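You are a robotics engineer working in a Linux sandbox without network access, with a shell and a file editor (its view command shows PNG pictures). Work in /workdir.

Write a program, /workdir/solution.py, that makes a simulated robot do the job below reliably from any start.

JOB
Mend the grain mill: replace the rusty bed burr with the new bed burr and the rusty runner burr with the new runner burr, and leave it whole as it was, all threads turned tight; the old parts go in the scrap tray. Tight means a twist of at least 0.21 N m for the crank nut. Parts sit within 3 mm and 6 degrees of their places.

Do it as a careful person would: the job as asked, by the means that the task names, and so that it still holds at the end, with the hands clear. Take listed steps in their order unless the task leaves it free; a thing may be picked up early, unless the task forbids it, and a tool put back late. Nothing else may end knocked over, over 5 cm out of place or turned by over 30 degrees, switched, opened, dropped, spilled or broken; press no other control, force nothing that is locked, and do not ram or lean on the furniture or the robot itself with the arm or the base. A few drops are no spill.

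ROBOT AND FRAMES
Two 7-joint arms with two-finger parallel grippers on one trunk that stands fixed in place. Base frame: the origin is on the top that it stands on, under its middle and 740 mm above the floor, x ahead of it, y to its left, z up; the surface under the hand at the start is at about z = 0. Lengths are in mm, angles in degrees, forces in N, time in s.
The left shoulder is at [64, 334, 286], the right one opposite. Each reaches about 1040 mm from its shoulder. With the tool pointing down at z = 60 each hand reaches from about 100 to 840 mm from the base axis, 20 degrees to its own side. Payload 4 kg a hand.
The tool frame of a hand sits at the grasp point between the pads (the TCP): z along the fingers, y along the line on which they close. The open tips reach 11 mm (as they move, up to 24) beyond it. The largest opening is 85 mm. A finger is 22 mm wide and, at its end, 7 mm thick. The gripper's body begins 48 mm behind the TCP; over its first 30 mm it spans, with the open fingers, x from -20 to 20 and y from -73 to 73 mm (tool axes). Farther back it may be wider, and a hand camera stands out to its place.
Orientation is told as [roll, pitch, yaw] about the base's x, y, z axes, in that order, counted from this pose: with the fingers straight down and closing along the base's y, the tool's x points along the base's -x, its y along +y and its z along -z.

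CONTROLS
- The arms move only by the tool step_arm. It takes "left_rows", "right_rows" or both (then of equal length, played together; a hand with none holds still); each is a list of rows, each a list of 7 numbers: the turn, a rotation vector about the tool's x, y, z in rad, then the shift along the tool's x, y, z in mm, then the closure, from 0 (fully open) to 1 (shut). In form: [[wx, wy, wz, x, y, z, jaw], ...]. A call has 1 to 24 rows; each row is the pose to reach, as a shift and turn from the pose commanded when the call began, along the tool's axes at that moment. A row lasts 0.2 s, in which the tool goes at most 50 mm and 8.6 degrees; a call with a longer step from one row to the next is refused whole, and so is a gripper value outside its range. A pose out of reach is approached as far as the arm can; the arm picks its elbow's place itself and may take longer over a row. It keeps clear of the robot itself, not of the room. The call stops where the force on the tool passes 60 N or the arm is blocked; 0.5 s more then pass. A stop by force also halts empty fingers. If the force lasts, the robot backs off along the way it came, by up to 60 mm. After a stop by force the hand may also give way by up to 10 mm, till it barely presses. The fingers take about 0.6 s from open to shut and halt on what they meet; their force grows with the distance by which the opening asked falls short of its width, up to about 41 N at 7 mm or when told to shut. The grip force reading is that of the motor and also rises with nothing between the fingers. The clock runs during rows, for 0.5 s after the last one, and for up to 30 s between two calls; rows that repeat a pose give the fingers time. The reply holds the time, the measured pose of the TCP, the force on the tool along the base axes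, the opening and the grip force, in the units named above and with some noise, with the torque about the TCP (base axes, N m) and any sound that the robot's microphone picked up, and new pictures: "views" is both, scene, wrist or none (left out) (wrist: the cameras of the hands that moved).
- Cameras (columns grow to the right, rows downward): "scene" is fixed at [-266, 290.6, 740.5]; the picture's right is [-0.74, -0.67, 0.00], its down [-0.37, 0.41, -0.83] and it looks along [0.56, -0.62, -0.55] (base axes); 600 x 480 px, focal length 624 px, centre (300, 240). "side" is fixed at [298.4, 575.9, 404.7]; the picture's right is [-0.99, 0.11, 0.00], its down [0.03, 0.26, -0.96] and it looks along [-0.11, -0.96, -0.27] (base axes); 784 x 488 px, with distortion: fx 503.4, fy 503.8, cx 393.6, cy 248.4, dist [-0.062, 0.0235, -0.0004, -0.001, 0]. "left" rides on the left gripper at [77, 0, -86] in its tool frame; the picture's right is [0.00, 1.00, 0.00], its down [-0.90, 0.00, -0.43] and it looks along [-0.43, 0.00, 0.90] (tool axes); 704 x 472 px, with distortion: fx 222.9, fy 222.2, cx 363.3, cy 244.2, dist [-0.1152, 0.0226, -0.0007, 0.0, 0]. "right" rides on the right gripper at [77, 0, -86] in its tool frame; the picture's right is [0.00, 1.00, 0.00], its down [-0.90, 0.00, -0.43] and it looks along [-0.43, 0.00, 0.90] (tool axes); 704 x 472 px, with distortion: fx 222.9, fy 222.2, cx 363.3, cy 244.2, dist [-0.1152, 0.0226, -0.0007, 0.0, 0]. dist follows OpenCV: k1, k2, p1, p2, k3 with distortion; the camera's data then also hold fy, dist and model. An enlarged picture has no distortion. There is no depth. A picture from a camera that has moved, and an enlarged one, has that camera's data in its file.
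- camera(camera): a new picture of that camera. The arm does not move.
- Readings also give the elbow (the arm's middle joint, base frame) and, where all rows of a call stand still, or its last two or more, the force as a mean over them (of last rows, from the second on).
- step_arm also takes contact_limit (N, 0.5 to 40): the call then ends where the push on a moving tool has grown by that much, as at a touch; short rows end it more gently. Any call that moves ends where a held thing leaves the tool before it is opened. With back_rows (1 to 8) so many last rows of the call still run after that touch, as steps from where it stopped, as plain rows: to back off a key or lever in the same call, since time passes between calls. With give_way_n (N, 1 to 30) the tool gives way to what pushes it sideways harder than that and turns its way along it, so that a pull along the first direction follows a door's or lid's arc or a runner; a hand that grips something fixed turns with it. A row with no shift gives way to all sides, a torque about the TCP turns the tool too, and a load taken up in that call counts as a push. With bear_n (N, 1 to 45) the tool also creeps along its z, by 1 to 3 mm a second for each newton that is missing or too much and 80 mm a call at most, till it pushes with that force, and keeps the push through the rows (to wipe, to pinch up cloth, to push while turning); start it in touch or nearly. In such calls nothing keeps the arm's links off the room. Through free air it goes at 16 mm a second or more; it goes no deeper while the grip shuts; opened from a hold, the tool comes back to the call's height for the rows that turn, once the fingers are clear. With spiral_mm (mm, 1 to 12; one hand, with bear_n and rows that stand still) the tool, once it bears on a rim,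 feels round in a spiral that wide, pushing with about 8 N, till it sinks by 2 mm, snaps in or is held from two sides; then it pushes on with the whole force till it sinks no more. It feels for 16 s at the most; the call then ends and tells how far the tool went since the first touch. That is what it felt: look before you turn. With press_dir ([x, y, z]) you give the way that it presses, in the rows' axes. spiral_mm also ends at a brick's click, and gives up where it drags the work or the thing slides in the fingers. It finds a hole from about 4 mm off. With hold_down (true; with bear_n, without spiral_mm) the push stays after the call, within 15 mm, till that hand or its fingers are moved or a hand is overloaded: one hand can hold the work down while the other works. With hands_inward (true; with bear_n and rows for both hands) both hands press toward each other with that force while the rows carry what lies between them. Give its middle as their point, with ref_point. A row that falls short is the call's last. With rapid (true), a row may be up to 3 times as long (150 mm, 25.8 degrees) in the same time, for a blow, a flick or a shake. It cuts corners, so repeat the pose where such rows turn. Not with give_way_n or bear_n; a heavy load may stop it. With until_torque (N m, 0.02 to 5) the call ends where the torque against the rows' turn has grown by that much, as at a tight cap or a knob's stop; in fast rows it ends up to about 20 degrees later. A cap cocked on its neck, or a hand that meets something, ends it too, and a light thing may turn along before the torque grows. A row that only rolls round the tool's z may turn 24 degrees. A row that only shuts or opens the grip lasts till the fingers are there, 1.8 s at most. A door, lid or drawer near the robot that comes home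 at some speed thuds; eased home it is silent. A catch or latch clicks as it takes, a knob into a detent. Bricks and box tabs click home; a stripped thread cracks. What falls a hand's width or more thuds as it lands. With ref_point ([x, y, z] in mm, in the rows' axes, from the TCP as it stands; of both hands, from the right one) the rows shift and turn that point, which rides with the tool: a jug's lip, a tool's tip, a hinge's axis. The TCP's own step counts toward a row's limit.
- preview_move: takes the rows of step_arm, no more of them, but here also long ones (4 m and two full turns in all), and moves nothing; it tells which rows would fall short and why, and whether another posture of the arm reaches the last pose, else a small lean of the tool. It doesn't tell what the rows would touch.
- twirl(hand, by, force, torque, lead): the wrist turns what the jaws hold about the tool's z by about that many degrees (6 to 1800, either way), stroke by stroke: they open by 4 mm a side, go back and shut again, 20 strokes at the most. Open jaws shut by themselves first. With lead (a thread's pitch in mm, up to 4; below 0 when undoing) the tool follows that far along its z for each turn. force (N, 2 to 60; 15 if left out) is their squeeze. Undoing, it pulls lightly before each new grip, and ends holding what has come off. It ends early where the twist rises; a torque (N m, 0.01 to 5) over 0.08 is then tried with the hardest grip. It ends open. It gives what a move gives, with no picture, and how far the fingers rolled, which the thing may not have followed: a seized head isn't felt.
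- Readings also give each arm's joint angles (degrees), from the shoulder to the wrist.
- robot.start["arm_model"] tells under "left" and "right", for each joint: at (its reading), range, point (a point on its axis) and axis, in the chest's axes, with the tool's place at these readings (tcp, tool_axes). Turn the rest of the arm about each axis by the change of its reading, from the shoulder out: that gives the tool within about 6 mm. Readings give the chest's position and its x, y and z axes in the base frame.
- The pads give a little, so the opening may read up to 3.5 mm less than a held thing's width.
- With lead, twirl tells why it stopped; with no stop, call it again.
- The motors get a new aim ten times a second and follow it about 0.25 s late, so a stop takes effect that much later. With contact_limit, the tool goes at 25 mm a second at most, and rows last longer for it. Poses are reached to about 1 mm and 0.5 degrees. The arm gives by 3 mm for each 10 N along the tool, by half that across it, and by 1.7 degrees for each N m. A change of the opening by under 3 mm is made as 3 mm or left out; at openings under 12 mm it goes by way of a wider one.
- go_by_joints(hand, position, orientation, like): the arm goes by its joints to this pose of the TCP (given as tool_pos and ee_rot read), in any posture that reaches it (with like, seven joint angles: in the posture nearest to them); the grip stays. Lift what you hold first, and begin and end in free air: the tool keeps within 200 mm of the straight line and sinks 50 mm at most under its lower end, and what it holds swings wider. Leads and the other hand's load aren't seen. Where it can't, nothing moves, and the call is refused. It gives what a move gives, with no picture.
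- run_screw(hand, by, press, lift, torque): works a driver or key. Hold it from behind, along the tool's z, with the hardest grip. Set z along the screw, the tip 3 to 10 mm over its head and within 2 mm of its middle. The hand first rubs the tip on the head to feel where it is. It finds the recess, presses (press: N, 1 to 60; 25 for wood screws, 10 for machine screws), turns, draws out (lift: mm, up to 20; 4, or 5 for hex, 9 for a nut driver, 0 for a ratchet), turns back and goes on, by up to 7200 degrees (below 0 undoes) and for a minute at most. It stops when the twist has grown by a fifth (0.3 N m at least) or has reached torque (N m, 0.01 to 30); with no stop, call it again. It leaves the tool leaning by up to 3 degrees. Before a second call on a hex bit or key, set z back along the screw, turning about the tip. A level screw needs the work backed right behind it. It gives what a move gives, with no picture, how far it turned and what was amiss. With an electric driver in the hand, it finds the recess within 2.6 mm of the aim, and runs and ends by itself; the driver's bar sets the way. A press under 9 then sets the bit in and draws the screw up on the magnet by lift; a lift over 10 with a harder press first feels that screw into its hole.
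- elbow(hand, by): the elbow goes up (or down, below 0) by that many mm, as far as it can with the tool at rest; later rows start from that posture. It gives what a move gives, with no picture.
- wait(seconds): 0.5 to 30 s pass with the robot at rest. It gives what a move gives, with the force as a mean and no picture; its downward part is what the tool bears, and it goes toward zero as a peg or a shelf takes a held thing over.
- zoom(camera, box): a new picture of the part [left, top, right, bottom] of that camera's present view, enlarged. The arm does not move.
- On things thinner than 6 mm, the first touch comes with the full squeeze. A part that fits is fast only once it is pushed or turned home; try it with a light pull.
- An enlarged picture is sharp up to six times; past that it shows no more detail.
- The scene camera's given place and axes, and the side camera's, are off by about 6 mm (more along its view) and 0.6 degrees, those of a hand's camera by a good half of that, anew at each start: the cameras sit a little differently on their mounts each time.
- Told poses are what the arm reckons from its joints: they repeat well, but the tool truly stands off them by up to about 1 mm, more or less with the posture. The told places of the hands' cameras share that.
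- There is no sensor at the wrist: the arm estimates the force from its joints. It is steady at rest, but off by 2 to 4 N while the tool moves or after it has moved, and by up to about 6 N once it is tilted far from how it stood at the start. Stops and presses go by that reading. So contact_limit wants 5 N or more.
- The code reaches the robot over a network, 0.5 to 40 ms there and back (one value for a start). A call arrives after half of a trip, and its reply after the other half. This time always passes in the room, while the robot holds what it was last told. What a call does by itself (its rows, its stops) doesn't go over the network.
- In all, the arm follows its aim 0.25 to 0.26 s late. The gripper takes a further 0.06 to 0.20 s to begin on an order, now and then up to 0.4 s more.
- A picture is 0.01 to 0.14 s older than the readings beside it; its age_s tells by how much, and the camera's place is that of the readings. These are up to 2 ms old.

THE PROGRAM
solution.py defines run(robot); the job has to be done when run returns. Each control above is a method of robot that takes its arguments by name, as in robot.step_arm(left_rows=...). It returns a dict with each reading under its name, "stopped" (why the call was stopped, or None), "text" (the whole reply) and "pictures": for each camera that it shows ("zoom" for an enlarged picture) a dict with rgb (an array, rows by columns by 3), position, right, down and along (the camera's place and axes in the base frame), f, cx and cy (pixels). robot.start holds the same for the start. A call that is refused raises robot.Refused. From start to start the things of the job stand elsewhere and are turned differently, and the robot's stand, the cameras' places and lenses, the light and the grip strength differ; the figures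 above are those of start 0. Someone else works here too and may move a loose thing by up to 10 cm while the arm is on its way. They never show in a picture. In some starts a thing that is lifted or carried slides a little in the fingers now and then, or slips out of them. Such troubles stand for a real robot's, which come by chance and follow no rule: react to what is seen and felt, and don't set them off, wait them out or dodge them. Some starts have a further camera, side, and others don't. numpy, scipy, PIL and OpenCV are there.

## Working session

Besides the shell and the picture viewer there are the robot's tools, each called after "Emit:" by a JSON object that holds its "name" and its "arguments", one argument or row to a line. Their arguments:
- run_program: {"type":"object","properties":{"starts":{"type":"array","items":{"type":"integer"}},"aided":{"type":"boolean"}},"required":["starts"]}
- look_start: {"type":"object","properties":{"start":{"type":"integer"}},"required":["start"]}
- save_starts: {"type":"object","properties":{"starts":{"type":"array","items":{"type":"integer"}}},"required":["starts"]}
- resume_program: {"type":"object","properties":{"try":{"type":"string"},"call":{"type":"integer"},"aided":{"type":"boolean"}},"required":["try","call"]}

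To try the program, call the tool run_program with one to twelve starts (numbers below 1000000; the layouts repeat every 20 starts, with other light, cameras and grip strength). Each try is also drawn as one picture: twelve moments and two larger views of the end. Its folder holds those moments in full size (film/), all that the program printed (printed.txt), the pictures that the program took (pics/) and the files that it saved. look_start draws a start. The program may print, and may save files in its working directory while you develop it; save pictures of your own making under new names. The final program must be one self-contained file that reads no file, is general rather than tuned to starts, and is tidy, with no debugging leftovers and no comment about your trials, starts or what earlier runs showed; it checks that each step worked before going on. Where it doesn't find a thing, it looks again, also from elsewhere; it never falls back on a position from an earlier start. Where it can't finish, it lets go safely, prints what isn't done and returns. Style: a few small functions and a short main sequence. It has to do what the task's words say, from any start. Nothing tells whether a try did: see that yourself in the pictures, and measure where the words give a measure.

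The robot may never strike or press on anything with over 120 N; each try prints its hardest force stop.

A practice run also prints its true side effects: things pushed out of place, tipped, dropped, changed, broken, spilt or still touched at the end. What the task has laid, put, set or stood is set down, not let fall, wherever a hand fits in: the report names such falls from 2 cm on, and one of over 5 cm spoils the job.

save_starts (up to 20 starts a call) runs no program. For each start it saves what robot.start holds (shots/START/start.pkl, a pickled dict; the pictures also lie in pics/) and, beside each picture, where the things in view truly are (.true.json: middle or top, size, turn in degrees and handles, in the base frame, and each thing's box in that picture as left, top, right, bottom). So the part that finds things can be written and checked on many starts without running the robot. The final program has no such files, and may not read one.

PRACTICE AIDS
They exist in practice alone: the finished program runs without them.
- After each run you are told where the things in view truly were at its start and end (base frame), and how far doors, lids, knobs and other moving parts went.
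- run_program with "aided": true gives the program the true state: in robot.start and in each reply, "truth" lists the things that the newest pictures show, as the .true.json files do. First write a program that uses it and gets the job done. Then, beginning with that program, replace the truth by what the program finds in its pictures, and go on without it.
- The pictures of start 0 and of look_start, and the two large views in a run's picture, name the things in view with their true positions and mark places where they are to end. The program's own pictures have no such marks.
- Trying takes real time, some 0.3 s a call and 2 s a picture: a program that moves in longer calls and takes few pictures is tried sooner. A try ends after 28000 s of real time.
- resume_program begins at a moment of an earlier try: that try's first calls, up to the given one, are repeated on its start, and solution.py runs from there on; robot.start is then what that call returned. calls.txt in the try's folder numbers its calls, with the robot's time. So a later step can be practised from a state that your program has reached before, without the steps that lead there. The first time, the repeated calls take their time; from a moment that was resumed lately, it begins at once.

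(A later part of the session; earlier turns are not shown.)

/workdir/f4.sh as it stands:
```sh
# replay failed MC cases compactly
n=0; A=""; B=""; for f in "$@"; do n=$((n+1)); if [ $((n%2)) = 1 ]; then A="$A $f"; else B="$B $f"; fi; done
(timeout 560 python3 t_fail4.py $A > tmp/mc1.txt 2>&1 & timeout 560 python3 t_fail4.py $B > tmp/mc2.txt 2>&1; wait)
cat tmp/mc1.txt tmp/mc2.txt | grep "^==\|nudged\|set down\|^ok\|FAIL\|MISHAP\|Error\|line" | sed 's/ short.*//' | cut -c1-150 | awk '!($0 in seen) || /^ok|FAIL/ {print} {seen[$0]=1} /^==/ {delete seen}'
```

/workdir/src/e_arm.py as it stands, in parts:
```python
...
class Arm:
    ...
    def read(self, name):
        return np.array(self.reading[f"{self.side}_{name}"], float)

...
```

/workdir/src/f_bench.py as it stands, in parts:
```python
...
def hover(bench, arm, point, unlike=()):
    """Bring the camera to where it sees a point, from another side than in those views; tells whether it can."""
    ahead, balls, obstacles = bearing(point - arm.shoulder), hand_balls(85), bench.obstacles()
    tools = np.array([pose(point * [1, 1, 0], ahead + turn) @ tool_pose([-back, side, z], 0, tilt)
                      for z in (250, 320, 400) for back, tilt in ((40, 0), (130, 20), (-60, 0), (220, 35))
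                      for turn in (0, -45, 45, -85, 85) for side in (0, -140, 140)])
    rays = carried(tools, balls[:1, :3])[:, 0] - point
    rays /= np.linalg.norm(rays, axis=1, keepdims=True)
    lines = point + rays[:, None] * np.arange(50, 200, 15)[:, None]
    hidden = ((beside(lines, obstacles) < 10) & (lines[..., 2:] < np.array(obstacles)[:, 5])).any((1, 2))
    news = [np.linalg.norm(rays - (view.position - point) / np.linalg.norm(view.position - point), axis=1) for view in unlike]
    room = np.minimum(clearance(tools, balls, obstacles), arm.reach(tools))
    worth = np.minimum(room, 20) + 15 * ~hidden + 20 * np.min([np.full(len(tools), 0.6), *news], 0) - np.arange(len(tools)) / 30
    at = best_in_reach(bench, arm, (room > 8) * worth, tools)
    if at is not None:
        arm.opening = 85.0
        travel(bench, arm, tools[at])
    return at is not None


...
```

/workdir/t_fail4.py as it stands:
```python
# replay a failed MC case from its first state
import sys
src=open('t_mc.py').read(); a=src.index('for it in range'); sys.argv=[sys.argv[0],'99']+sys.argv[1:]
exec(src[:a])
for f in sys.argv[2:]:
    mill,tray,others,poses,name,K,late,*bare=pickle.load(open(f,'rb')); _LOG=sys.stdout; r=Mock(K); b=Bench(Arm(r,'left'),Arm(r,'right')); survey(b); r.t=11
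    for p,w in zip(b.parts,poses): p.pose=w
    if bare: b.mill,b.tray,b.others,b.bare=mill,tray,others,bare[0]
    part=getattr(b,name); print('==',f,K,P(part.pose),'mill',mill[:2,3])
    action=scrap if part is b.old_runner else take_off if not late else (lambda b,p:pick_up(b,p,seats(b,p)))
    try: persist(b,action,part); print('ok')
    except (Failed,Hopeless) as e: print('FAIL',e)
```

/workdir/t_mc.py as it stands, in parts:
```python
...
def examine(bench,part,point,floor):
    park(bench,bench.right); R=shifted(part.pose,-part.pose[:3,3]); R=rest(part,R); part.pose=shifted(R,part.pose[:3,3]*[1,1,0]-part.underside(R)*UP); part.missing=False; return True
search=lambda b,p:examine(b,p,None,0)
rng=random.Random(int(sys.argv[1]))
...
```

```bash
cd /workdir && sed -i 's/np.arange(50, 200, 15)/np.arange(65, 200, 15)/' src/f_bench.py && python3 - <<'EOF'
s=open('t_mc.py').read()
s=s.replace("part.missing=False; return True\nsearch=lambda b,p:examine(b,p,None,0)","part.missing=False; return 1,part.pose\nsearch=lambda b,p:examine(b,p,None,0)")
open('t_mc.py','w').write(s)
EOF
python3 build.py dev; ls tmp/mock/r1*.pkl | wc -l; ls tmp/mock/fail* | wc -l; python3 t_fail3.py r121_crank.pkl r122_old_runner.pkl r128_nut.pkl r134_hopper.pkl r138_crank.pkl 2>&1 | cut -c1-190
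```

```text
1769 lines
29
11
== r121_crank.pkl 1 (32.5 59.4 14.8 y-26.4 l81.5) mill [ 289.52603531 -130.97167097]
   left 30 none above floor
   left 30 none above floor
   left 22 n 67 fine 0 best reach 4 room 1.9 [-29.  26.  16.] ball [ 7.         23.         19.03076923  4.        ] obst [-20.   0.  90.  35.   0. 130.   0.] max room 2
   left 22 none above floor
   left 22 none above floor
   right 30 none above floor
   right 30 none above floor
   right 22 n 67 fine 0 best reach 34 room 1.9 [-13. -26. -16.] ball [ -7.         -23.          19.03076923   4.        ] obst [-20.   0.  90.  35.   0. 130.   0.] max room 2
   right 22 none above floor
   right 22 none above floor
== r122_old_runner.pkl 2 (422.7 -63.3 31.4 y118.7 l111.4) mill [ 239.22422003 -180.52232814]
   left 20 n 67 fine 0 best reach 20 room -7.8 [-22.   4. -19.] ball [  7.         -22.          19.24615385   4.        ] obst [ 549. -250.   91.  212.    0.   43.    0.] max room -8
   left 58 n 85 fine 0 best reach 20 room -2.9 [-22.   4. -19.] ball [ -7.         -41.          11.23076923   4.        ] obst [ 549. -250.   91.  212.    0.   43.    0.] max room -3
   right 20 n 67 fine 0 best reach 4 room -7.8 [78. -4. 19.] ball [-7.         22.         19.24615385  4.        ] obst [ 549. -250.   91.  212.    0.   43.    0.] max room -8
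   right 58 n 85 fine 0 best reach 9 room -2.9 [74. -4. 19.] ball [ 7.         41.         11.23076923  4.        ] obst [ 549. -250.   91.  212.    0.   43.    0.] max room -3
== r128_nut.pkl 8 (17.1 -66.7 14.6 y74.7 l90.0) mill [139.63470996 -28.93728327]
   left 29 n 62 fine 0 best reach 9 room -13.4 [-92.  26.  14.] ball [ 7.         26.5        18.07058824  4.        ] obst [  0.   0.   0.   0.  48. 110.   0.] max room -13
   left 29 n 62 fine 0 best reach 10 room -7.7 [-96.  18.  13.] ball [ 7.         26.5        18.07058824  4.        ] obst [  0.   0.   0.   0.  48. 110.   0.] max room -8
   right 29 n 62 fine 0 best reach -13 room -20.2 [66. 27.  3.] ball [  0.    43.25 -62.    20.  ] obst [-20.   0.  90.  35.   0. 130.   0.] max room -13
   right 29 n 62 fine 0 best reach -13 room -20.1 [-112.  -18.   -3.] ball [  0.   -43.25 -62.    20.  ] obst [-20.   0.  90.  35.   0. 130.   0.] max room -8
== r134_hopper.pkl 14 (491.5 104.4 38.8 y-30.9 l94.3) mill [240.40181598 -28.52425147]
   left 57 n 108 fine 0 best reach 17 room -41.2 [ 81. -21.  21.] ball [-7.         40.5        11.61538462  4.        ] obst [ 529. -144.   73.  212.    0.   93.   12.] max room -41
   right 57 n 108 fine 0 best reach 17 room -41.2 [  2. -21.  21.] ball [-7.         40.5        11.61538462  4.        ] obst [ 529. -144.   73.  212.    0.   93.   12.] max room -41
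== r138_crank.pkl 18 (236.9 -256.8 15.0 y144.2 l90.0) mill [ 290.24056647 -129.24788957]
   left 30 none above floor
   left 30 none above floor
   left 22 n 50 fine 4 best reach 36 room 13.7 [-46.  18.  -3.] ball [   0.    0. -100.   42.] obst [ 290. -129.   64.   64.    0.   81.   -0.] max room 24
   left 22 none above floor
   left 22 n 2 fine 0 best reach 18 room 0.9 [-47.  27.  -3.] ball [   0.    0. -100.   42.] obst [ 290. -129.   64.   64.    0.   81.   -0.] max room 1
   right 30 none above floor
   right 30 none above floor
   right 22 n 50 fine 0 best reach -6 room -2.7 [  1. -18.  13.] ball [  77.    0. -100.   28.] obst [ 290. -129.   64.   64.    0.   81.   -0.] max room 24
   right 22 none above floor
   right 22 n 2 fine 0 best reach 16 room -26.0 [  4. -27.   3.] ball [  77.    0. -100.   28.] obst [ 290. -129.   64.   64.    0.   81.   -0.] max room 1
```

```bash
cd /workdir && sh f4.sh r121_crank.pkl r122_old_runner.pkl r128_nut.pkl r134_hopper.pkl r138_crank.pkl 2>&1 | cut -c1-150; ls tmp/mock/r1*.pkl tmp/mock/fail* | xargs -n1 basename | tr '\n' ' '
```

```text
== r121_crank.pkl 1 (32.5 59.4 14.8 y-26.4 l81.5) mill [ 289.52603531 -130.97167097]
MISHAP the crank is out of reach
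FAIL it keeps going wrong
== r128_nut.pkl 8 (17.1 -66.7 14.6 y74.7 l90.0) mill [139.63470996 -28.93728327]
MISHAP the crank nut is out of reach
FAIL it keeps going wrong
== r138_crank.pkl 18 (236.9 -256.8 15.0 y144.2 l90.0) mill [ 290.24056647 -129.24788957]
set down at (560.8 248.1 15.0 y4.2 l90.0)
set down at (269.4 44.7 0.0 y40.0 l0.0)
ok
== r122_old_runner.pkl 2 (422.7 -63.3 31.4 y118.7 l111.4) mill [ 239.22422003 -180.52232814]
MISHAP the rusty runner burr is out of reach
FAIL it keeps going wrong
== r134_hopper.pkl 14 (491.5 104.4 38.8 y-30.9 l94.3) mill [240.40181598 -28.52425147]
MISHAP the hopper is out of reach
FAIL it keeps going wrong
fail_bed180_11_0.pkl fail_crank163_12_0.pkl fail_crank163_12_2.pkl fail_crank163_12_4.pkl fail_crank82_11_1.pkl fail_crank82_11_2.pkl fail_crank82_12_4.pkl fail_hopper103_11_2.pkl fail_hopper93_12_0.pkl fail_nut180_11_0.pkl fail_nut90_11_3.pkl r120_crank.pkl r120_hopper.pkl r120_nut.pkl r120_old_runner.pkl r121_crank.pkl r121_old_bed.pkl r121_old_runner.pkl r122_crank.pkl r122_hopper.pkl r122_nut.pkl r122_old_bed.pkl r122_old_runner.pkl r127_crank.pkl r127_new_bed.pkl r127_old_bed.pkl r127_old_runner.pkl r128_nut.pkl r130_hopper.pkl r130_new_bed.pkl r131_new_bed.pkl r131_new_runner.pkl r131_old_bed.pkl r131_old_runner.pkl r134_hopper.pkl r134_new_runner.pkl r136_crank.pkl r138_crank.pkl r138_hopper.pkl r138_new_bed.pkl 
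```

```bash
cd /workdir && grep "=====\|MISHAP\|FOUND\|WRONG\|^try\|^plan\|set down\|DROP\|nudged\|FAILED" runs/016_start120/log.txt | cut -c1-130 | awk 'NR>12' | uniq | head -90
```

```text
set down at (200.3 -4.9 -2.5 y79.8 l0.1) short -2.5
===== take_off crank after call 124 t 249.0
plan crank left grips 3 pairs 9
try 36.0 [-76. 527. 188. -14.   0.   0.] [-53. 368.  26. -47.   0.   0.]
try 34.9 [-53. 368.  25. -47.  -0.   0.]
DROP crank row 7
MISHAP the crank slipped in the fingers
try 47.0 [-59. 373. 250.   0.   0.   0.]
try 45.2 [-74. 288. 250. -71.   0.   0.]
try 47.0 [-48. 358. 250.   0.   0.   0.]
try 45.7 [-64. 274. 250. -70.   0.   0.]
try 45.3 [-33. 274. 250.  70.   0.   0.]
FOUND crank err 1.9 lean err 0.0 (330.1 36.3 0.0 y120.0 l0.0) {'name': 'mill crank', 'centre': [309.0, 70.0, 20.0], 'size': [112.0
===== take_off hopper after call 154 t 284.6
plan hopper left grips 24 pairs 288
try 34.4 [-76. 527. 159.   6.   0.   0.] [-57. 398.  78.  -3.   0.   0.]
try 37.1 [-57. 398.  78.  -3.   0.   0.]
DROP hopper row 7
MISHAP the hopper slipped in the fingers
try 47.0 [-63. 359. 250.   0.   0.   0.]
try 45.2 [-78. 274. 250. -70.   0.   0.]
try 47.0 [-61. 205. 250.   0.   0.   0.]
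try 45.7 [-94. 132. 250. -52.   0.   0.]
try 45.5 [-28. 132. 250.  52.   0.   0.]
FOUND hopper err 2.4 lean err 1.1 (148.5 103.9 38.8 y-47.9 l94.1) {'name': 'mill hopper', 'centre': [178.0, 131.0, 37.0], 'size': 
plan hopper left grips 28 pairs 68
try 19.8 [-50. 228.  43. -74.  29.  25.] [-61. 306.  77.  21. -63.   0.]
try 16.3 [-10. 448.  77.  89. -63.   0.]
try 14.1 [-61. 305.  77.  20. -63.   0.]
set down at (199.7 70.1 -1.2 y60.1 l0.2) short -1.2
try 47.0 [-62. 255. 250.   0.   0.   0.]
try 45.7 [-86. 176. 250. -61.   0.   0.]
try 45.5 [-38. 176. 250.  61.   0.   0.]
===== scrap rusty runner burr after call 211 t 390.0
plan rusty runner burr left grips 212 pairs 1615
try 35.3 [-76. 524. 161.   6.   9.  -0.] [-58. 396.  57.  38.   9.   0.]
try 34.2 [-57. 396.  57.  38.   9.   0.]
DROP rusty runner burr row 2
MISHAP the rusty runner burr slipped in the fingers
try 32.0 [-73. 451. 250.   0.   0.   0.]
try 30.2 [-84. 364. 250. -74.   0.   0.]
try 46.9 [-73. 396. 250. -21.   0.   0.]
try 44.2 [-93. 281. 250.   0.  20.  -0.]
try 41.5 [-79. 286. 250.  70.   0.   0.]
FOUND rusty runner burr err 1.8 lean err 0.0 (34.8 -77.4 0.0 y-77.4 l0.0) {'name': 'rusty runner burr', 'centre': [34.0, -79.0, 34
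plan rusty runner burr left grips 18 pairs 215
try 44.5 [-93. 414.  58.  16. -18.   0.] [-57. 404.  58.  -3. -18.   0.]
try 36.0 [-57. 403.  58.  -3. -18.   0.]
set down at (274.0 -4.8 -1.6 y-59.6 l0.1) short -1.6
plan rusty runner burr left grips 155 pairs 1561
try 50.8 [-57. 401.  57.  -2.  -9.   0.] [-57. 401.  57.  -3.  -9.  -0.]
try 36.3 [-57. 401.  56.  -3.  -9.   0.]
set down at (275.2 -6.5 -1.6 y-59.8 l0.4) short -1.6
plan rusty runner burr left grips 157 pairs 1571
try 50.8 [-57. 402.  57.   6.  -9.   0.] [-57. 401.  57.   7.  -9.   0.]
try 36.3 [-57. 400.  57.   7.  -9.   0.]
set down at (274.3 -5.2 -1.8 y-59.9 l0.0) short -1.8
plan rusty runner burr left grips 159 pairs 1583
try 50.8 [-57. 401.  57.   4.  -9.   0.] [-57. 401.  57.   7.  -9.   0.]
try 36.3 [-57. 401.  56.   8.  -8.  -0.]
set down at (274.2 -4.7 -1.3 y-60.3 l0.2) short -1.3
plan rusty runner burr left grips 157 pairs 1571
try 50.8 [-57. 401.  57.  -4.  -9.   0.] [-57. 401.  57.  -3.  -9.  -0.]
try 36.3 [-57. 400.  56.  -2.  -9.  -0.]
set down at (275.2 -4.7 -1.6 y-59.8 l0.1) short -1.6
plan rusty runner burr left grips 159 pairs 1591
try 50.8 [-57. 402.  57.   5.  -9.   0.] [-57. 401.  57.   7.  -9.   0.]
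try 36.3 [-57. 401.  57.   7.  -9.  -0.]
set down at (275.2 -6.0 -1.6 y-60.1 l0.3) short -1.6
plan rusty runner burr left grips 158 pairs 1583
try 50.8 [-57. 401.  57.   5.  -9.   0.] [-57. 401.  57.   7.  -9.   0.]
try 36.3 [-57. 401.  57.   7.  -9.  -0.]
set down at (275.3 -5.7 -1.4 y-59.9 l0.2) short -1.4
MISHAP the rusty runner burr cannot be taken as it must
plan rusty runner burr left grips 156 pairs 1564
try 50.8 [-57. 401.  57.   1.  -9.   0.] [-57. 401.  57.  -3.  -9.  -0.]
try 36.3 [-57. 401.  57.  -2.  -9.  -0.]
set down at (274.5 -5.1 -1.6 y-60.6 l0.4) short -1.6
plan rusty runner burr left grips 156 pairs 1571
try 50.8 [-57. 401.  57.  -2.  -9.   0.] [-57. 401.  57.  -3.  -9.  -0.]
try 36.3 [-57. 402.  57.  -3.  -9.  -0.]
set down at (275.4 -4.3 -1.7 y-59.7 l0.2) short -1.7
plan rusty runner burr left grips 154 pairs 1547
try 50.7 [-57. 402.  57.  -3.  -9.  -0.] [-57. 401.  57.  -3.  -9.  -0.]
try 36.3 [-57. 400.  56.  -2.  -9.  -0.]
set down at (274.9 -5.1 -1.6 y-60.4 l0.1) short -1.6
plan rusty runner burr left grips 154 pairs 1553
try 50.8 [-57. 401.  57.  -2.  -9.   0.] [-57. 401.  57.  -3.  -9.  -0.]
try 36.3 [-57. 401.  57.  -3.  -9.   0.]
set down at (275.0 -5.2 -1.7 y-59.8 l0.1) short -1.7
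```

```bash
cd /workdir && grep -n "^try.* -\?7[0-9]\. *-\?[0-9]*\.\]\|^try.* -\?[68][0-9]\. *-\?[0-9]*\.\]" runs/01[3-6]_*/log.txt | cut -c6-140 | awk -F: '{k=$1; if (k!=p || $2-n>8) print; p=k; n=$2}' | head -50; grep -n "set down" runs/016_start134/log.txt | cut -c1-100
```

```text
013_start103/log.txt:283:try 15.2 [-82. 401.  46.  59. -20. -22.] [-75. 480.  75. -75.  72.   0.]
013_start103/log.txt:294:try 10.7 [-75. 479.  76. -74.  72.  -0.]
013_start103/log.txt:647:try 13.9 [-82. 401.  46.  59. -20. -22.] [-12. 323.  75. -58.  72.  -0.]
013_start103/log.txt:699:try 13.9 [-82. 401.  46.  59. -20. -22.] [-12. 323.  75. -58.  72.  -0.]
013_start103/log.txt:714:try 2.6 [-82. 400.  47.  55. -12. -21.] [-12. 323.  72. -58.  81.   0.]
013_start103/log.txt:747:try 13.9 [-82. 401.  46.  59. -20. -22.] [-12. 323.  75. -58.  72.  -0.]
013_start103/log.txt:761:try 2.6 [-82. 400.  47.  55. -12. -21.] [-12. 323.  72. -58.  81.   0.]
013_start103/log.txt:794:try 13.9 [-82. 401.  46.  59. -20. -22.] [-12. 323.  75. -58.  72.  -0.]
013_start103/log.txt:809:try 2.6 [-82. 400.  47.  55. -12. -21.] [-12. 323.  72. -58.  81.   0.]
013_start103/log.txt:842:try 13.9 [-82. 401.  46.  59. -20. -22.] [-12. 323.  75. -58.  72.  -0.]
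013_start103/log.txt:856:try 2.6 [-82. 400.  47.  55. -12. -21.] [-12. 323.  72. -58.  81.   0.]
013_start103/log.txt:889:try 13.9 [-82. 401.  46.  59. -20. -22.] [-12. 323.  75. -58.  72.  -0.]
013_start103/log.txt:903:try 2.6 [-82. 400.  47.  55. -12. -21.] [-12. 323.  72. -58.  81.   0.]
013_start112/log.txt:492:try 21.8 [-59. 404.  35. -62. -10. -21.] [-15. 561.  32. -75.  72.   0.]
013_start112/log.txt:503:try 15.1 [-15. 561.  31. -76.  72.  -0.]
013_start115/log.txt:274:try 34.7 [-24. 561.  22. -41. -18.  12.] [-18. 587.  35.  28.  63.   0.]
013_start115/log.txt:285:try 19.6 [-24. 553.  23. -34.  -0.  -9.] [-24. 564.  29. -66.  81.   0.]
013_start115/log.txt:296:try 15.5 [-24. 558.  22. -46.   0.  21.] [-22. 596.  29. -58.  81.   0.]
013_start115/log.txt:307:try 3.2 [-25. 554.  23. -42.  -0.   1.] [-23. 586.  29. -57.  81.  -0.]
013_start115/log.txt:319:try 13.4 [-23. 567.  30. -76.  81.  -0.]
013_start115/log.txt:360:try 10.3 [-24. 559.  22. -37.   0.  21.] [-21. 458.  29. -79.  81.  -0.]
013_start115/log.txt:372:try 2.9 [-24. 561.  22. -34. -18.   1.] [-15. 443.  35.  75.  63.   0.]
013_start115/log.txt:561:try 43.5 [-13. 478.  27. -42.  65.  40.] [-13. 453.  41.   3. -18.   0.]
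016_start120/log.txt:272:try 19.8 [-50. 228.  43. -74.  29.  25.] [-61. 306.  77.  21. -63.   0.]
016_start120/log.txt:284:try 16.3 [-10. 448.  77.  89. -63.   0.]
016_start127/log.txt:475:try 8.2 [-34. 292.  35. -56. -48. -14.] [ 41. 733.  17. -61.  63.   0.]
016_start127/log.txt:486:try 6.3 [ 41. 733.  16. -61.  63.  -0.]
016_start131/log.txt:279:try 16.6 [  7. 586.  27. -57.  47.  17.] [-77. 467.  52.  97. -63.   0.]
016_start131/log.txt:292:try 29.3 [ 20. 306.  52.  80. -63.  -0.]
016_start134/log.txt:296:try 10.1 [-61. 261.  22. -57.  -9.   0.] [ -2. 541.  31. -40.  77.  48.]
016_start134/log.txt:308:try 6.9 [ -2. 541.  31. -41.  77.  47.]
016_start134/log.txt:318:try 3.5 [ 11. 545.  31. -35.  77.  47.]
016_start138/log.txt:364:try 6.9 [-56. 340.  27.  99. -16.   7.] [  6. 563.  33. -29.  63.  50.]
016_start138/log.txt:377:try 4.5 [  6. 563.  31. -11.  68.  67.]
016_start138/log.txt:613:try 29.0 [-43. 392.  40. -28.  28.  23.] [-66. 302.  75. 116. -72.   0.]
016_start138/log.txt:625:try 23.6 [-15. 270.  75. -95. -72.  -0.]
120:set down at (100.1 -130.1 0.2 y-80.1 l0.2) short 0.2
152:set down at (462.0 183.1 -2.0 y20.1 l0.4) short -2.0
180:set down at (275.3 119.3 -1.4 y-80.1 l0.1) short -1.4
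210:set down at (284.0 -350.0 5.3 y-150.6 l0.1) short 1.3
241:set down at (284.0 -277.6 2.3 y-59.7 l0.3) short -1.7
315:set down at (599.9 301.0 39.3 y179.8 l89.9) short 10.3
323:set down at (597.8 425.4 38.2 y-159.7 l90.5) short 9.3
331:set down at (501.8 300.9 38.7 y160.2 l90.3) short 9.7
339:set down at (622.0 524.3 29.8 y-140.2 l89.7) short 0.7
385:set down at (625.4 170.3 0.4 y-20.3 l0.2) short 0.5
```

```bash
cd /workdir && sed -n 294,342p runs/016_start134/log.txt | grep -v "pic #\|preview" | cut -c1-235; grep -n "set down\|MISHAP" runs/013_start112/log.txt runs/013_start115/log.txt runs/016_start138/log.txt | cut -c1-120 | sed -n 4,40p
```

```text
WRONG new bed burr err 113.7 lean err 180.0 (186.5 103.0 12.0 y141.9 l180.0) {'name': 'new bed burr', 'centre': [249.0, 198.0, 6.0], 'size': [58.0, 58.0, 12.0], 'yaw': -146.0, 'tilt': 0, 'foot_top_z': [0.0, 12.0]}
plan new bed burr left grips 2 pairs 6
try 10.1 [-61. 261.  22. -57.  -9.   0.] [ -2. 541.  31. -40.  77.  48.]
travel room 20 reach 3 via [122]
  #196 [1904] t356.3 l step_ 21  p [185.5, 100.6, 102.8] r [-0.1, -9.1, 61.8] F [0.1, -0.5, 1.9] Tz -0.14 w 74.1 gf 0.0 q [45, 22, -30, 131, 28, 39, 20]  
sight new bed burr 0.62 (185.9 102.3 12.0 y142.1 l180.0) TRUE (249.0 198.0 0.0 y-146 l0)
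  #198 [1914] t358.2 l step_ 1  p [185.6, 100.7, 103.2] r [-0.2, -9.0, 61.8] F [0.2, -0.3, 1.7] Tz -0.14 w 74.1 gf 0.0 q [44, 22, -30, 131, 28, 39, 20]  
  #199 [1926] t362.2 l step_ 17 contact_limit=8 p [183.9, 100.0, 21.5] r [0.0, -9.1, 62.3] F [0.7, 0.8, 2.1] Tz -0.07 w 74.1 gf 0.0 q [57, 35, -16, 135, 44, 23, 3]  
  #200 [1928] t362.9 l step_ 1  p [185.5, 100.6, 22.8] r [-0.1, -9.1, 62.3] F [1.0, 0.7, 0.7] Tz 0.01 w 74.1 gf 0.2 q [56, 35, -16, 135, 44, 23, 4]  
  #201 [1934] t364.2 l step_ 2  p [185.5, 100.7, 22.7] r [-0.1, -9.1, 61.8] F [0.2, 0.8, 2.1] Tz -0.1 w 57.7 gf 39.1 q [56, 35, -16, 135, 44, 23, 4]  
  #202 [1938] t365.2 l step_ 2  p [185.2, 101.4, 52.7] r [-0.1, -9.0, 61.9] F [0.0, 1.4, -2.1] Tz -0.12 w 57.7 gf 39.4 q [51, 30, -23, 134, 38, 29, 10]  
try 6.9 [ -2. 541.  31. -41.  77.  47.]
travel room 20 reach 3 via [143, 161]
  #204 [1966] t371.0 l step_ 22  p [553.4, 240.0, 155.9] r [40.7, 64.4, 126.5] F [-3.0, 0.4, -1.1] Tz 0.44 w 57.7 gf 37.7 q [-43, 70, -46, 78, -22, 71, 104]  
  #205 [1977] t373.1 l step_ 8  p [599.8, 311.1, 70.4] r [48.6, 76.4, 137.8] F [-3.7, 0.8, -2.9] Tz 0.5 w 57.7 gf 37.2 q [-45, 89, -46, 58, -21, 83, 114]  
  #206 [1985] t375.2 l elbow 0  p [599.7, 311.1, 70.8] r [48.3, 76.3, 137.4] F [-3.4, 1.9, -3.1] Tz 0.51 w 57.7 gf 37.7 q [-31, 80, -8, 59, -54, 97, 131]  left hand out of reach, approached as far as the arm can: row 1
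  #207 [1994] t377.3 l step_ 10 contact_limit=6 p [600.2, 311.7, 40.9] r [47.6, 76.7, 136.7] F [-3.7, 1.6, -1.4] Tz 0.46 w 57.7 gf 37.0 q [-31, 84, -9, 56, -53, 96, 132] stopped in row 8 (left hand): the force on the tool changed by as
set down at (599.9 301.0 39.3 y179.8 l89.9) short 10.3
  #208 [1999] t378.6 l step_ 3  p [600.2, 311.7, 81.2] r [47.8, 76.7, 137.0] F [-3.1, 0.5, -3.3] Tz 0.36 w 57.7 gf 37.1 q [-32, 79, -10, 59, -53, 96, 131]  
MISHAP something lies where the new bed burr was to go
try 3.5 [ 11. 545.  31. -35.  77.  47.]
travel room 20 reach 3 via [131, 161]
  #210 [2094] t399.2 l step_ 13  p [594.6, 435.8, 69.4] r [46.5, 76.8, 156.0] F [-5.6, 0.1, -1.8] Tz 0.69 w 57.7 gf 37.2 q [-45, 77, -6, 67, -60, 91, 136]  
  #211 [2103] t401.5 l step_ 10 contact_limit=6 p [594.3, 435.5, 39.9] r [45.2, 76.5, 154.9] F [-4.6, 1.1, -0.7] Tz 0.48 w 57.7 gf 37.8 q [-45, 81, -6, 66, -59, 90, 138] stopped in row 9 (left hand): the force on the tool changed by as
set down at (597.8 425.4 38.2 y-159.7 l90.5) short 9.3
  #212 [2108] t402.7 l step_ 3  p [594.2, 435.6, 79.2] r [47.2, 76.8, 156.3] F [-4.1, 2.0, -3.7] Tz 0.38 w 57.7 gf 37.6 q [-46, 77, -7, 68, -59, 91, 136]  
MISHAP something lies where the new bed burr was to go
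try 4.5 [ -2. 446.  31. -61.  77.  47.]
travel room 20 reach 3 via [129, 161]
  #214 [2196] t420.6 l step_ 14  p [506.2, 310.5, 70.5] r [46.6, 76.8, 116.0] F [-3.3, -0.7, -0.5] Tz 0.5 w 57.7 gf 37.7 q [-29, 80, -10, 59, -38, 106, 137]  
  #215 [2205] t422.9 l step_ 10 contact_limit=6 p [505.6, 310.9, 40.3] r [46.0, 76.6, 115.6] F [-2.9, 1.1, -0.6] Tz 0.35 w 57.7 gf 37.4 q [-30, 84, -10, 57, -38, 105, 138] stopped in row 9 (left hand): the force on the tool changed by 
set down at (501.8 300.9 38.7 y160.2 l90.3) short 9.7
  #216 [2210] t424.0 l step_ 3  p [505.6, 311.4, 80.0] r [47.9, 76.7, 117.3] F [-3.0, 0.1, -1.9] Tz 0.31 w 57.7 gf 36.8 q [-30, 79, -11, 60, -38, 106, 136]  
MISHAP something lies where the new bed burr was to go
try 3.1 [ 20. 591.  31. -24.  77.  47.]
travel room 20 reach 3 via [130, 161]
  #218 [2291] t441.6 l step_ 18  p [614.8, 532.5, 71.0] r [47.2, 76.6, 176.5] F [-4.9, 1.3, -0.7] Tz 0.44 w 57.7 gf 37.1 q [-54, 76, -7, 72, -69, 83, 137]  
  #219 [2302] t444.3 l step_ 10 contact_limit=6 p [615.3, 532.7, 31.3] r [48.2, 76.9, 177.3] F [-6.1, 1.3, 0.0] Tz 0.52 w 57.7 gf 37.3 q [-54, 81, -7, 68, -68, 83, 139] stopped in row 10 (left hand): the force on the tool changed by as
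set down at (622.0 524.3 29.8 y-140.2 l89.7) short 0.7
  #220 [2306] t445.4 l step_ 2  p [615.3, 532.7, 31.3] r [48.2, 76.9, 177.3] F [-5.7, 1.3, 0.4] Tz 0.51 w 74.4 gf 0.0 q [-54, 81, -7, 68, -68, 83, 139]  
  #221 [2310] t446.7 l step_ 4  p [614.7, 532.3, 101.6] r [46.9, 76.5, 176.1] F [-5.6, 2.8, -1.8] Tz 0.33 w 74.4 gf 0.1 q [-55, 72, -8, 74, -68, 83, 135]  
sight new bed burr 0.33 (629.9 524.6 29.0 y-140.9 l90.0) TRUE (634.0 519.0 23.0 y-141 l90)
runs/013_start112/log.txt:206:set down at (333.0 -450.1 4.5 y-90.0 l0.1)
runs/013_start112/log.txt:237:set down at (332.4 -363.7 4.1 y-29.9 l0.1)
runs/013_start112/log.txt:327:MISHAP the hopper slipped in the fingers
runs/013_start112/log.txt:378:set down at (531.1 190.0 -0.0 y20.3 l0.4)
runs/013_start112/log.txt:399:MISHAP the hopper slipped in the fingers
runs/013_start112/log.txt:466:MISHAP the crank is not where it was
runs/013_start112/log.txt:508:MISHAP the crank slipped in the fingers
runs/013_start112/log.txt:586:MISHAP the crank nut slipped in the fingers
runs/013_start115/log.txt:121:set down at (80.1 -139.7 -0.0 y-80.0 l0.1)
runs/013_start115/log.txt:145:MISHAP the crank nut slipped in the fingers
runs/013_start115/log.txt:187:MISHAP the crank nut slipped in the fingers
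runs/013_start115/log.txt:232:MISHAP the crank slipped in the fingers
runs/013_start115/log.txt:330:MISHAP the crank cannot be brought to its place
runs/013_start115/log.txt:331:MISHAP the crank cannot be brought to its place
runs/013_start115/log.txt:332:MISHAP the crank cannot be brought to its place
runs/013_start115/log.txt:333:MISHAP the crank cannot be brought to its place
runs/013_start115/log.txt:334:MISHAP the crank cannot be brought to its place
runs/013_start115/log.txt:335:MISHAP the crank cannot be brought to its place
runs/013_start115/log.txt:431:MISHAP the crank could not be gripped
runs/013_start115/log.txt:475:MISHAP the crank slipped in the fingers
runs/013_start115/log.txt:555:set down at (429.5 185.3 14.1 y-2.2 l88.5)
runs/013_start115/log.txt:583:set down at (453.3 155.3 2.9 y60.1 l0.1)
runs/013_start115/log.txt:611:set down at (320.5 39.7 -0.2 y-80.1 l0.3)
runs/013_start115/log.txt:635:MISHAP the hopper slipped in the fingers
runs/013_start115/log.txt:687:set down at (79.8 -170.1 12.5 y39.9 l0.1)
runs/016_start138/log.txt:125:set down at (124.7 -129.8 -0.1 y-60.1 l0.2) short -0.1
runs/016_start138/log.txt:153:set down at (294.8 79.2 -1.6 y-120.0 l0.1) short -1.6
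runs/016_start138/log.txt:177:MISHAP the hopper slipped in the fingers
runs/016_start138/log.txt:242:set down at (150.3 -204.7 -1.4 y-20.0 l0.1) short -1.4
runs/016_start138/log.txt:273:set down at (332.4 -448.1 5.1 y-150.7 l0.4) short 1.0
runs/016_start138/log.txt:305:set down at (331.4 -363.2 2.3 y-60.0 l0.2) short -1.7
runs/016_start138/log.txt:329:MISHAP the new bed burr slipped in the fingers
runs/016_start138/log.txt:384:set down at (623.4 375.8 36.4 y-159.9 l90.0) short 7.4
runs/016_start138/log.txt:428:set down at (474.9 -356.3 -0.2 y139.8 l0.2) short -0.2
runs/016_start138/log.txt:528:MISHAP the hopper slipped in the fingers
runs/016_start138/log.txt:592:set down at (352.0 -15.4 43.1 y49.5 l101.3) short 0.0
runs/016_start138/log.txt:631:set down at (324.9 270.5 0.9 y-179.6 l0.1) short 0.9
```

```bash
cd /workdir && n=$(grep -n "cannot be brought" runs/016_start138/log.txt | head -1 | cut -d: -f1); grep -n "FOUND crank" runs/016_start138/log.txt | cut -c1-80; m=$(grep -n "FOUND crank" runs/016_start138/log.txt | tail -1 | cut -d: -f1); sed -n "$m,$((m+32))p" runs/016_start138/log.txt | grep -v "pic #" | cut -c1-330
```

```text
739:FOUND crank err 4.1 lean err 0.0 (236.9 -256.8 15.0 y144.2 l90.0) {'name': '
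FOUND crank err 4.1 lean err 0.0 (236.9 -256.8 15.0 y144.2 l90.0) {'name': 'mill crank', 'centre': [191.0, -253.0, 13.0], 'size': [112.0, 30.0, 40.0], 'yaw': 146.0, 'tilt': 90, 'foot_top_z': [-4.0, 31.0]}
plan crank left grips 4 pairs 0
plan crank left grips 4 pairs 5
try 15.0 [-80. 566.  31. -44.   9.   7.] [ -5. 583.  31. 100.   9.   7.]
preview 6 every row is in reach
preview 9 every row is in reach
preview 5 every row is in reach
travel room 11 reach 3 via [204, 160]
  #484 [3955] t917.2 l step_ 15  p [164.7, -234.1, 110.4] r [7.5, 9.0, 55.4] F [0.5, -0.5, -1.6] Tz 0.12 w 38.4 gf 0.0 q [62, 48, -20, 74, 4, 58, 46]  
sight crank 0.48 (235.2 -257.8 15.0 y147.1 l90.0) TRUE (225.0 -275.9 -7.0 y146 l90)
  #486 [3966] t919.8 l step_ 1  p [161.5, -239.4, 109.8] r [7.4, 9.0, 58.2] F [1.3, 0.2, -2.1] Tz 0.05 w 38.4 gf 0.0 q [63, 48, -19, 74, 3, 58, 43]  
  #487 [3976] t923.6 l step_ 16 contact_limit=8 p [153.1, -232.6, 30.5] r [7.4, 9.1, 58.2] F [2.0, 0.8, -1.5] Tz 0.15 w 38.4 gf 0.1 q [63, 53, -19, 79, 5, 47, 43]  
  #488 [3980] t925.0 l step_ 2  p [152.8, -232.9, 31.5] r [7.4, 8.6, 58.2] F [1.0, 0.0, 0.0] Tz 0.08 w 22.4 gf 33.2 q [64, 53, -18, 79, 5, 47, 43]  
  #489 [3984] t925.9 l step_ 2  p [153.1, -231.9, 61.0] r [7.4, 8.7, 58.2] F [0.9, -0.1, -2.2] Tz 0.01 w 22.4 gf 33.1 q [64, 51, -18, 79, 3, 50, 44]  
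try 12.5 [ -5. 583.  31. 100.   9.   7.]
preview 13 left hand would fall short: row 1, 2, 9, 10, 11, 12, 13 (row 1: the arm would meet the other arm; short by 15.0 mm and 0.0 degrees; another posture of the arm reaches the last pose)
try 6.8 [  6. 603.  31. 109.   9.   7.]
preview 12 left hand would fall short: row 1, 2, 9, 10, 11, 12 (row 1: the arm would meet the other arm; short by 45.0 mm and 0.0 degrees; another posture of the arm reaches the last pose)
MISHAP the crank cannot be brought to its place
try 33.9 [-51. 320.  31. -71.   9.   7.]
preview 8 left hand would fall short: row 1, 2, 3 (row 1: the arm would meet the other arm; short by 35.0 mm and 0.0 degrees; another posture of the arm reaches the last pose)
try 18.5 [-42. 477.  31. 101.   9.   7.]
preview 11 left hand would fall short: row 1, 2, 10, 11 (row 1: the arm would meet the other arm; short by 45.0 mm and 0.0 degrees; another posture of the arm reaches the last pose)
try 17.9 [-48. 314.  31. -94.   9.   7.]
preview 8 left hand would fall short: row 1, 2 (row 1: the arm would meet the other arm; short by 45.0 mm and 0.0 degrees; another posture of the arm reaches the last pose)
try 12.5 [-63. 377.  31. 102.   9.   7.]
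preview 9 left hand would fall short: row 1, 2, 3 (row 1: the arm would meet the other arm; short by 45.0 mm and 0.0 degrees; another posture of the arm reaches the last pose)
try 6.5 [  5. 607.  31.  93.   9.   7.]
preview 12 left hand would fall short: row 1, 2, 9, 10, 11, 12 (row 1: the arm would meet the other arm; short by 45.0 mm and 0.0 degrees; another posture of the arm reaches the last pose)
MISHAP the crank cannot be brought to its place
MISHAP the crank cannot be brought to its place
MISHAP the crank cannot be brought to its place
```

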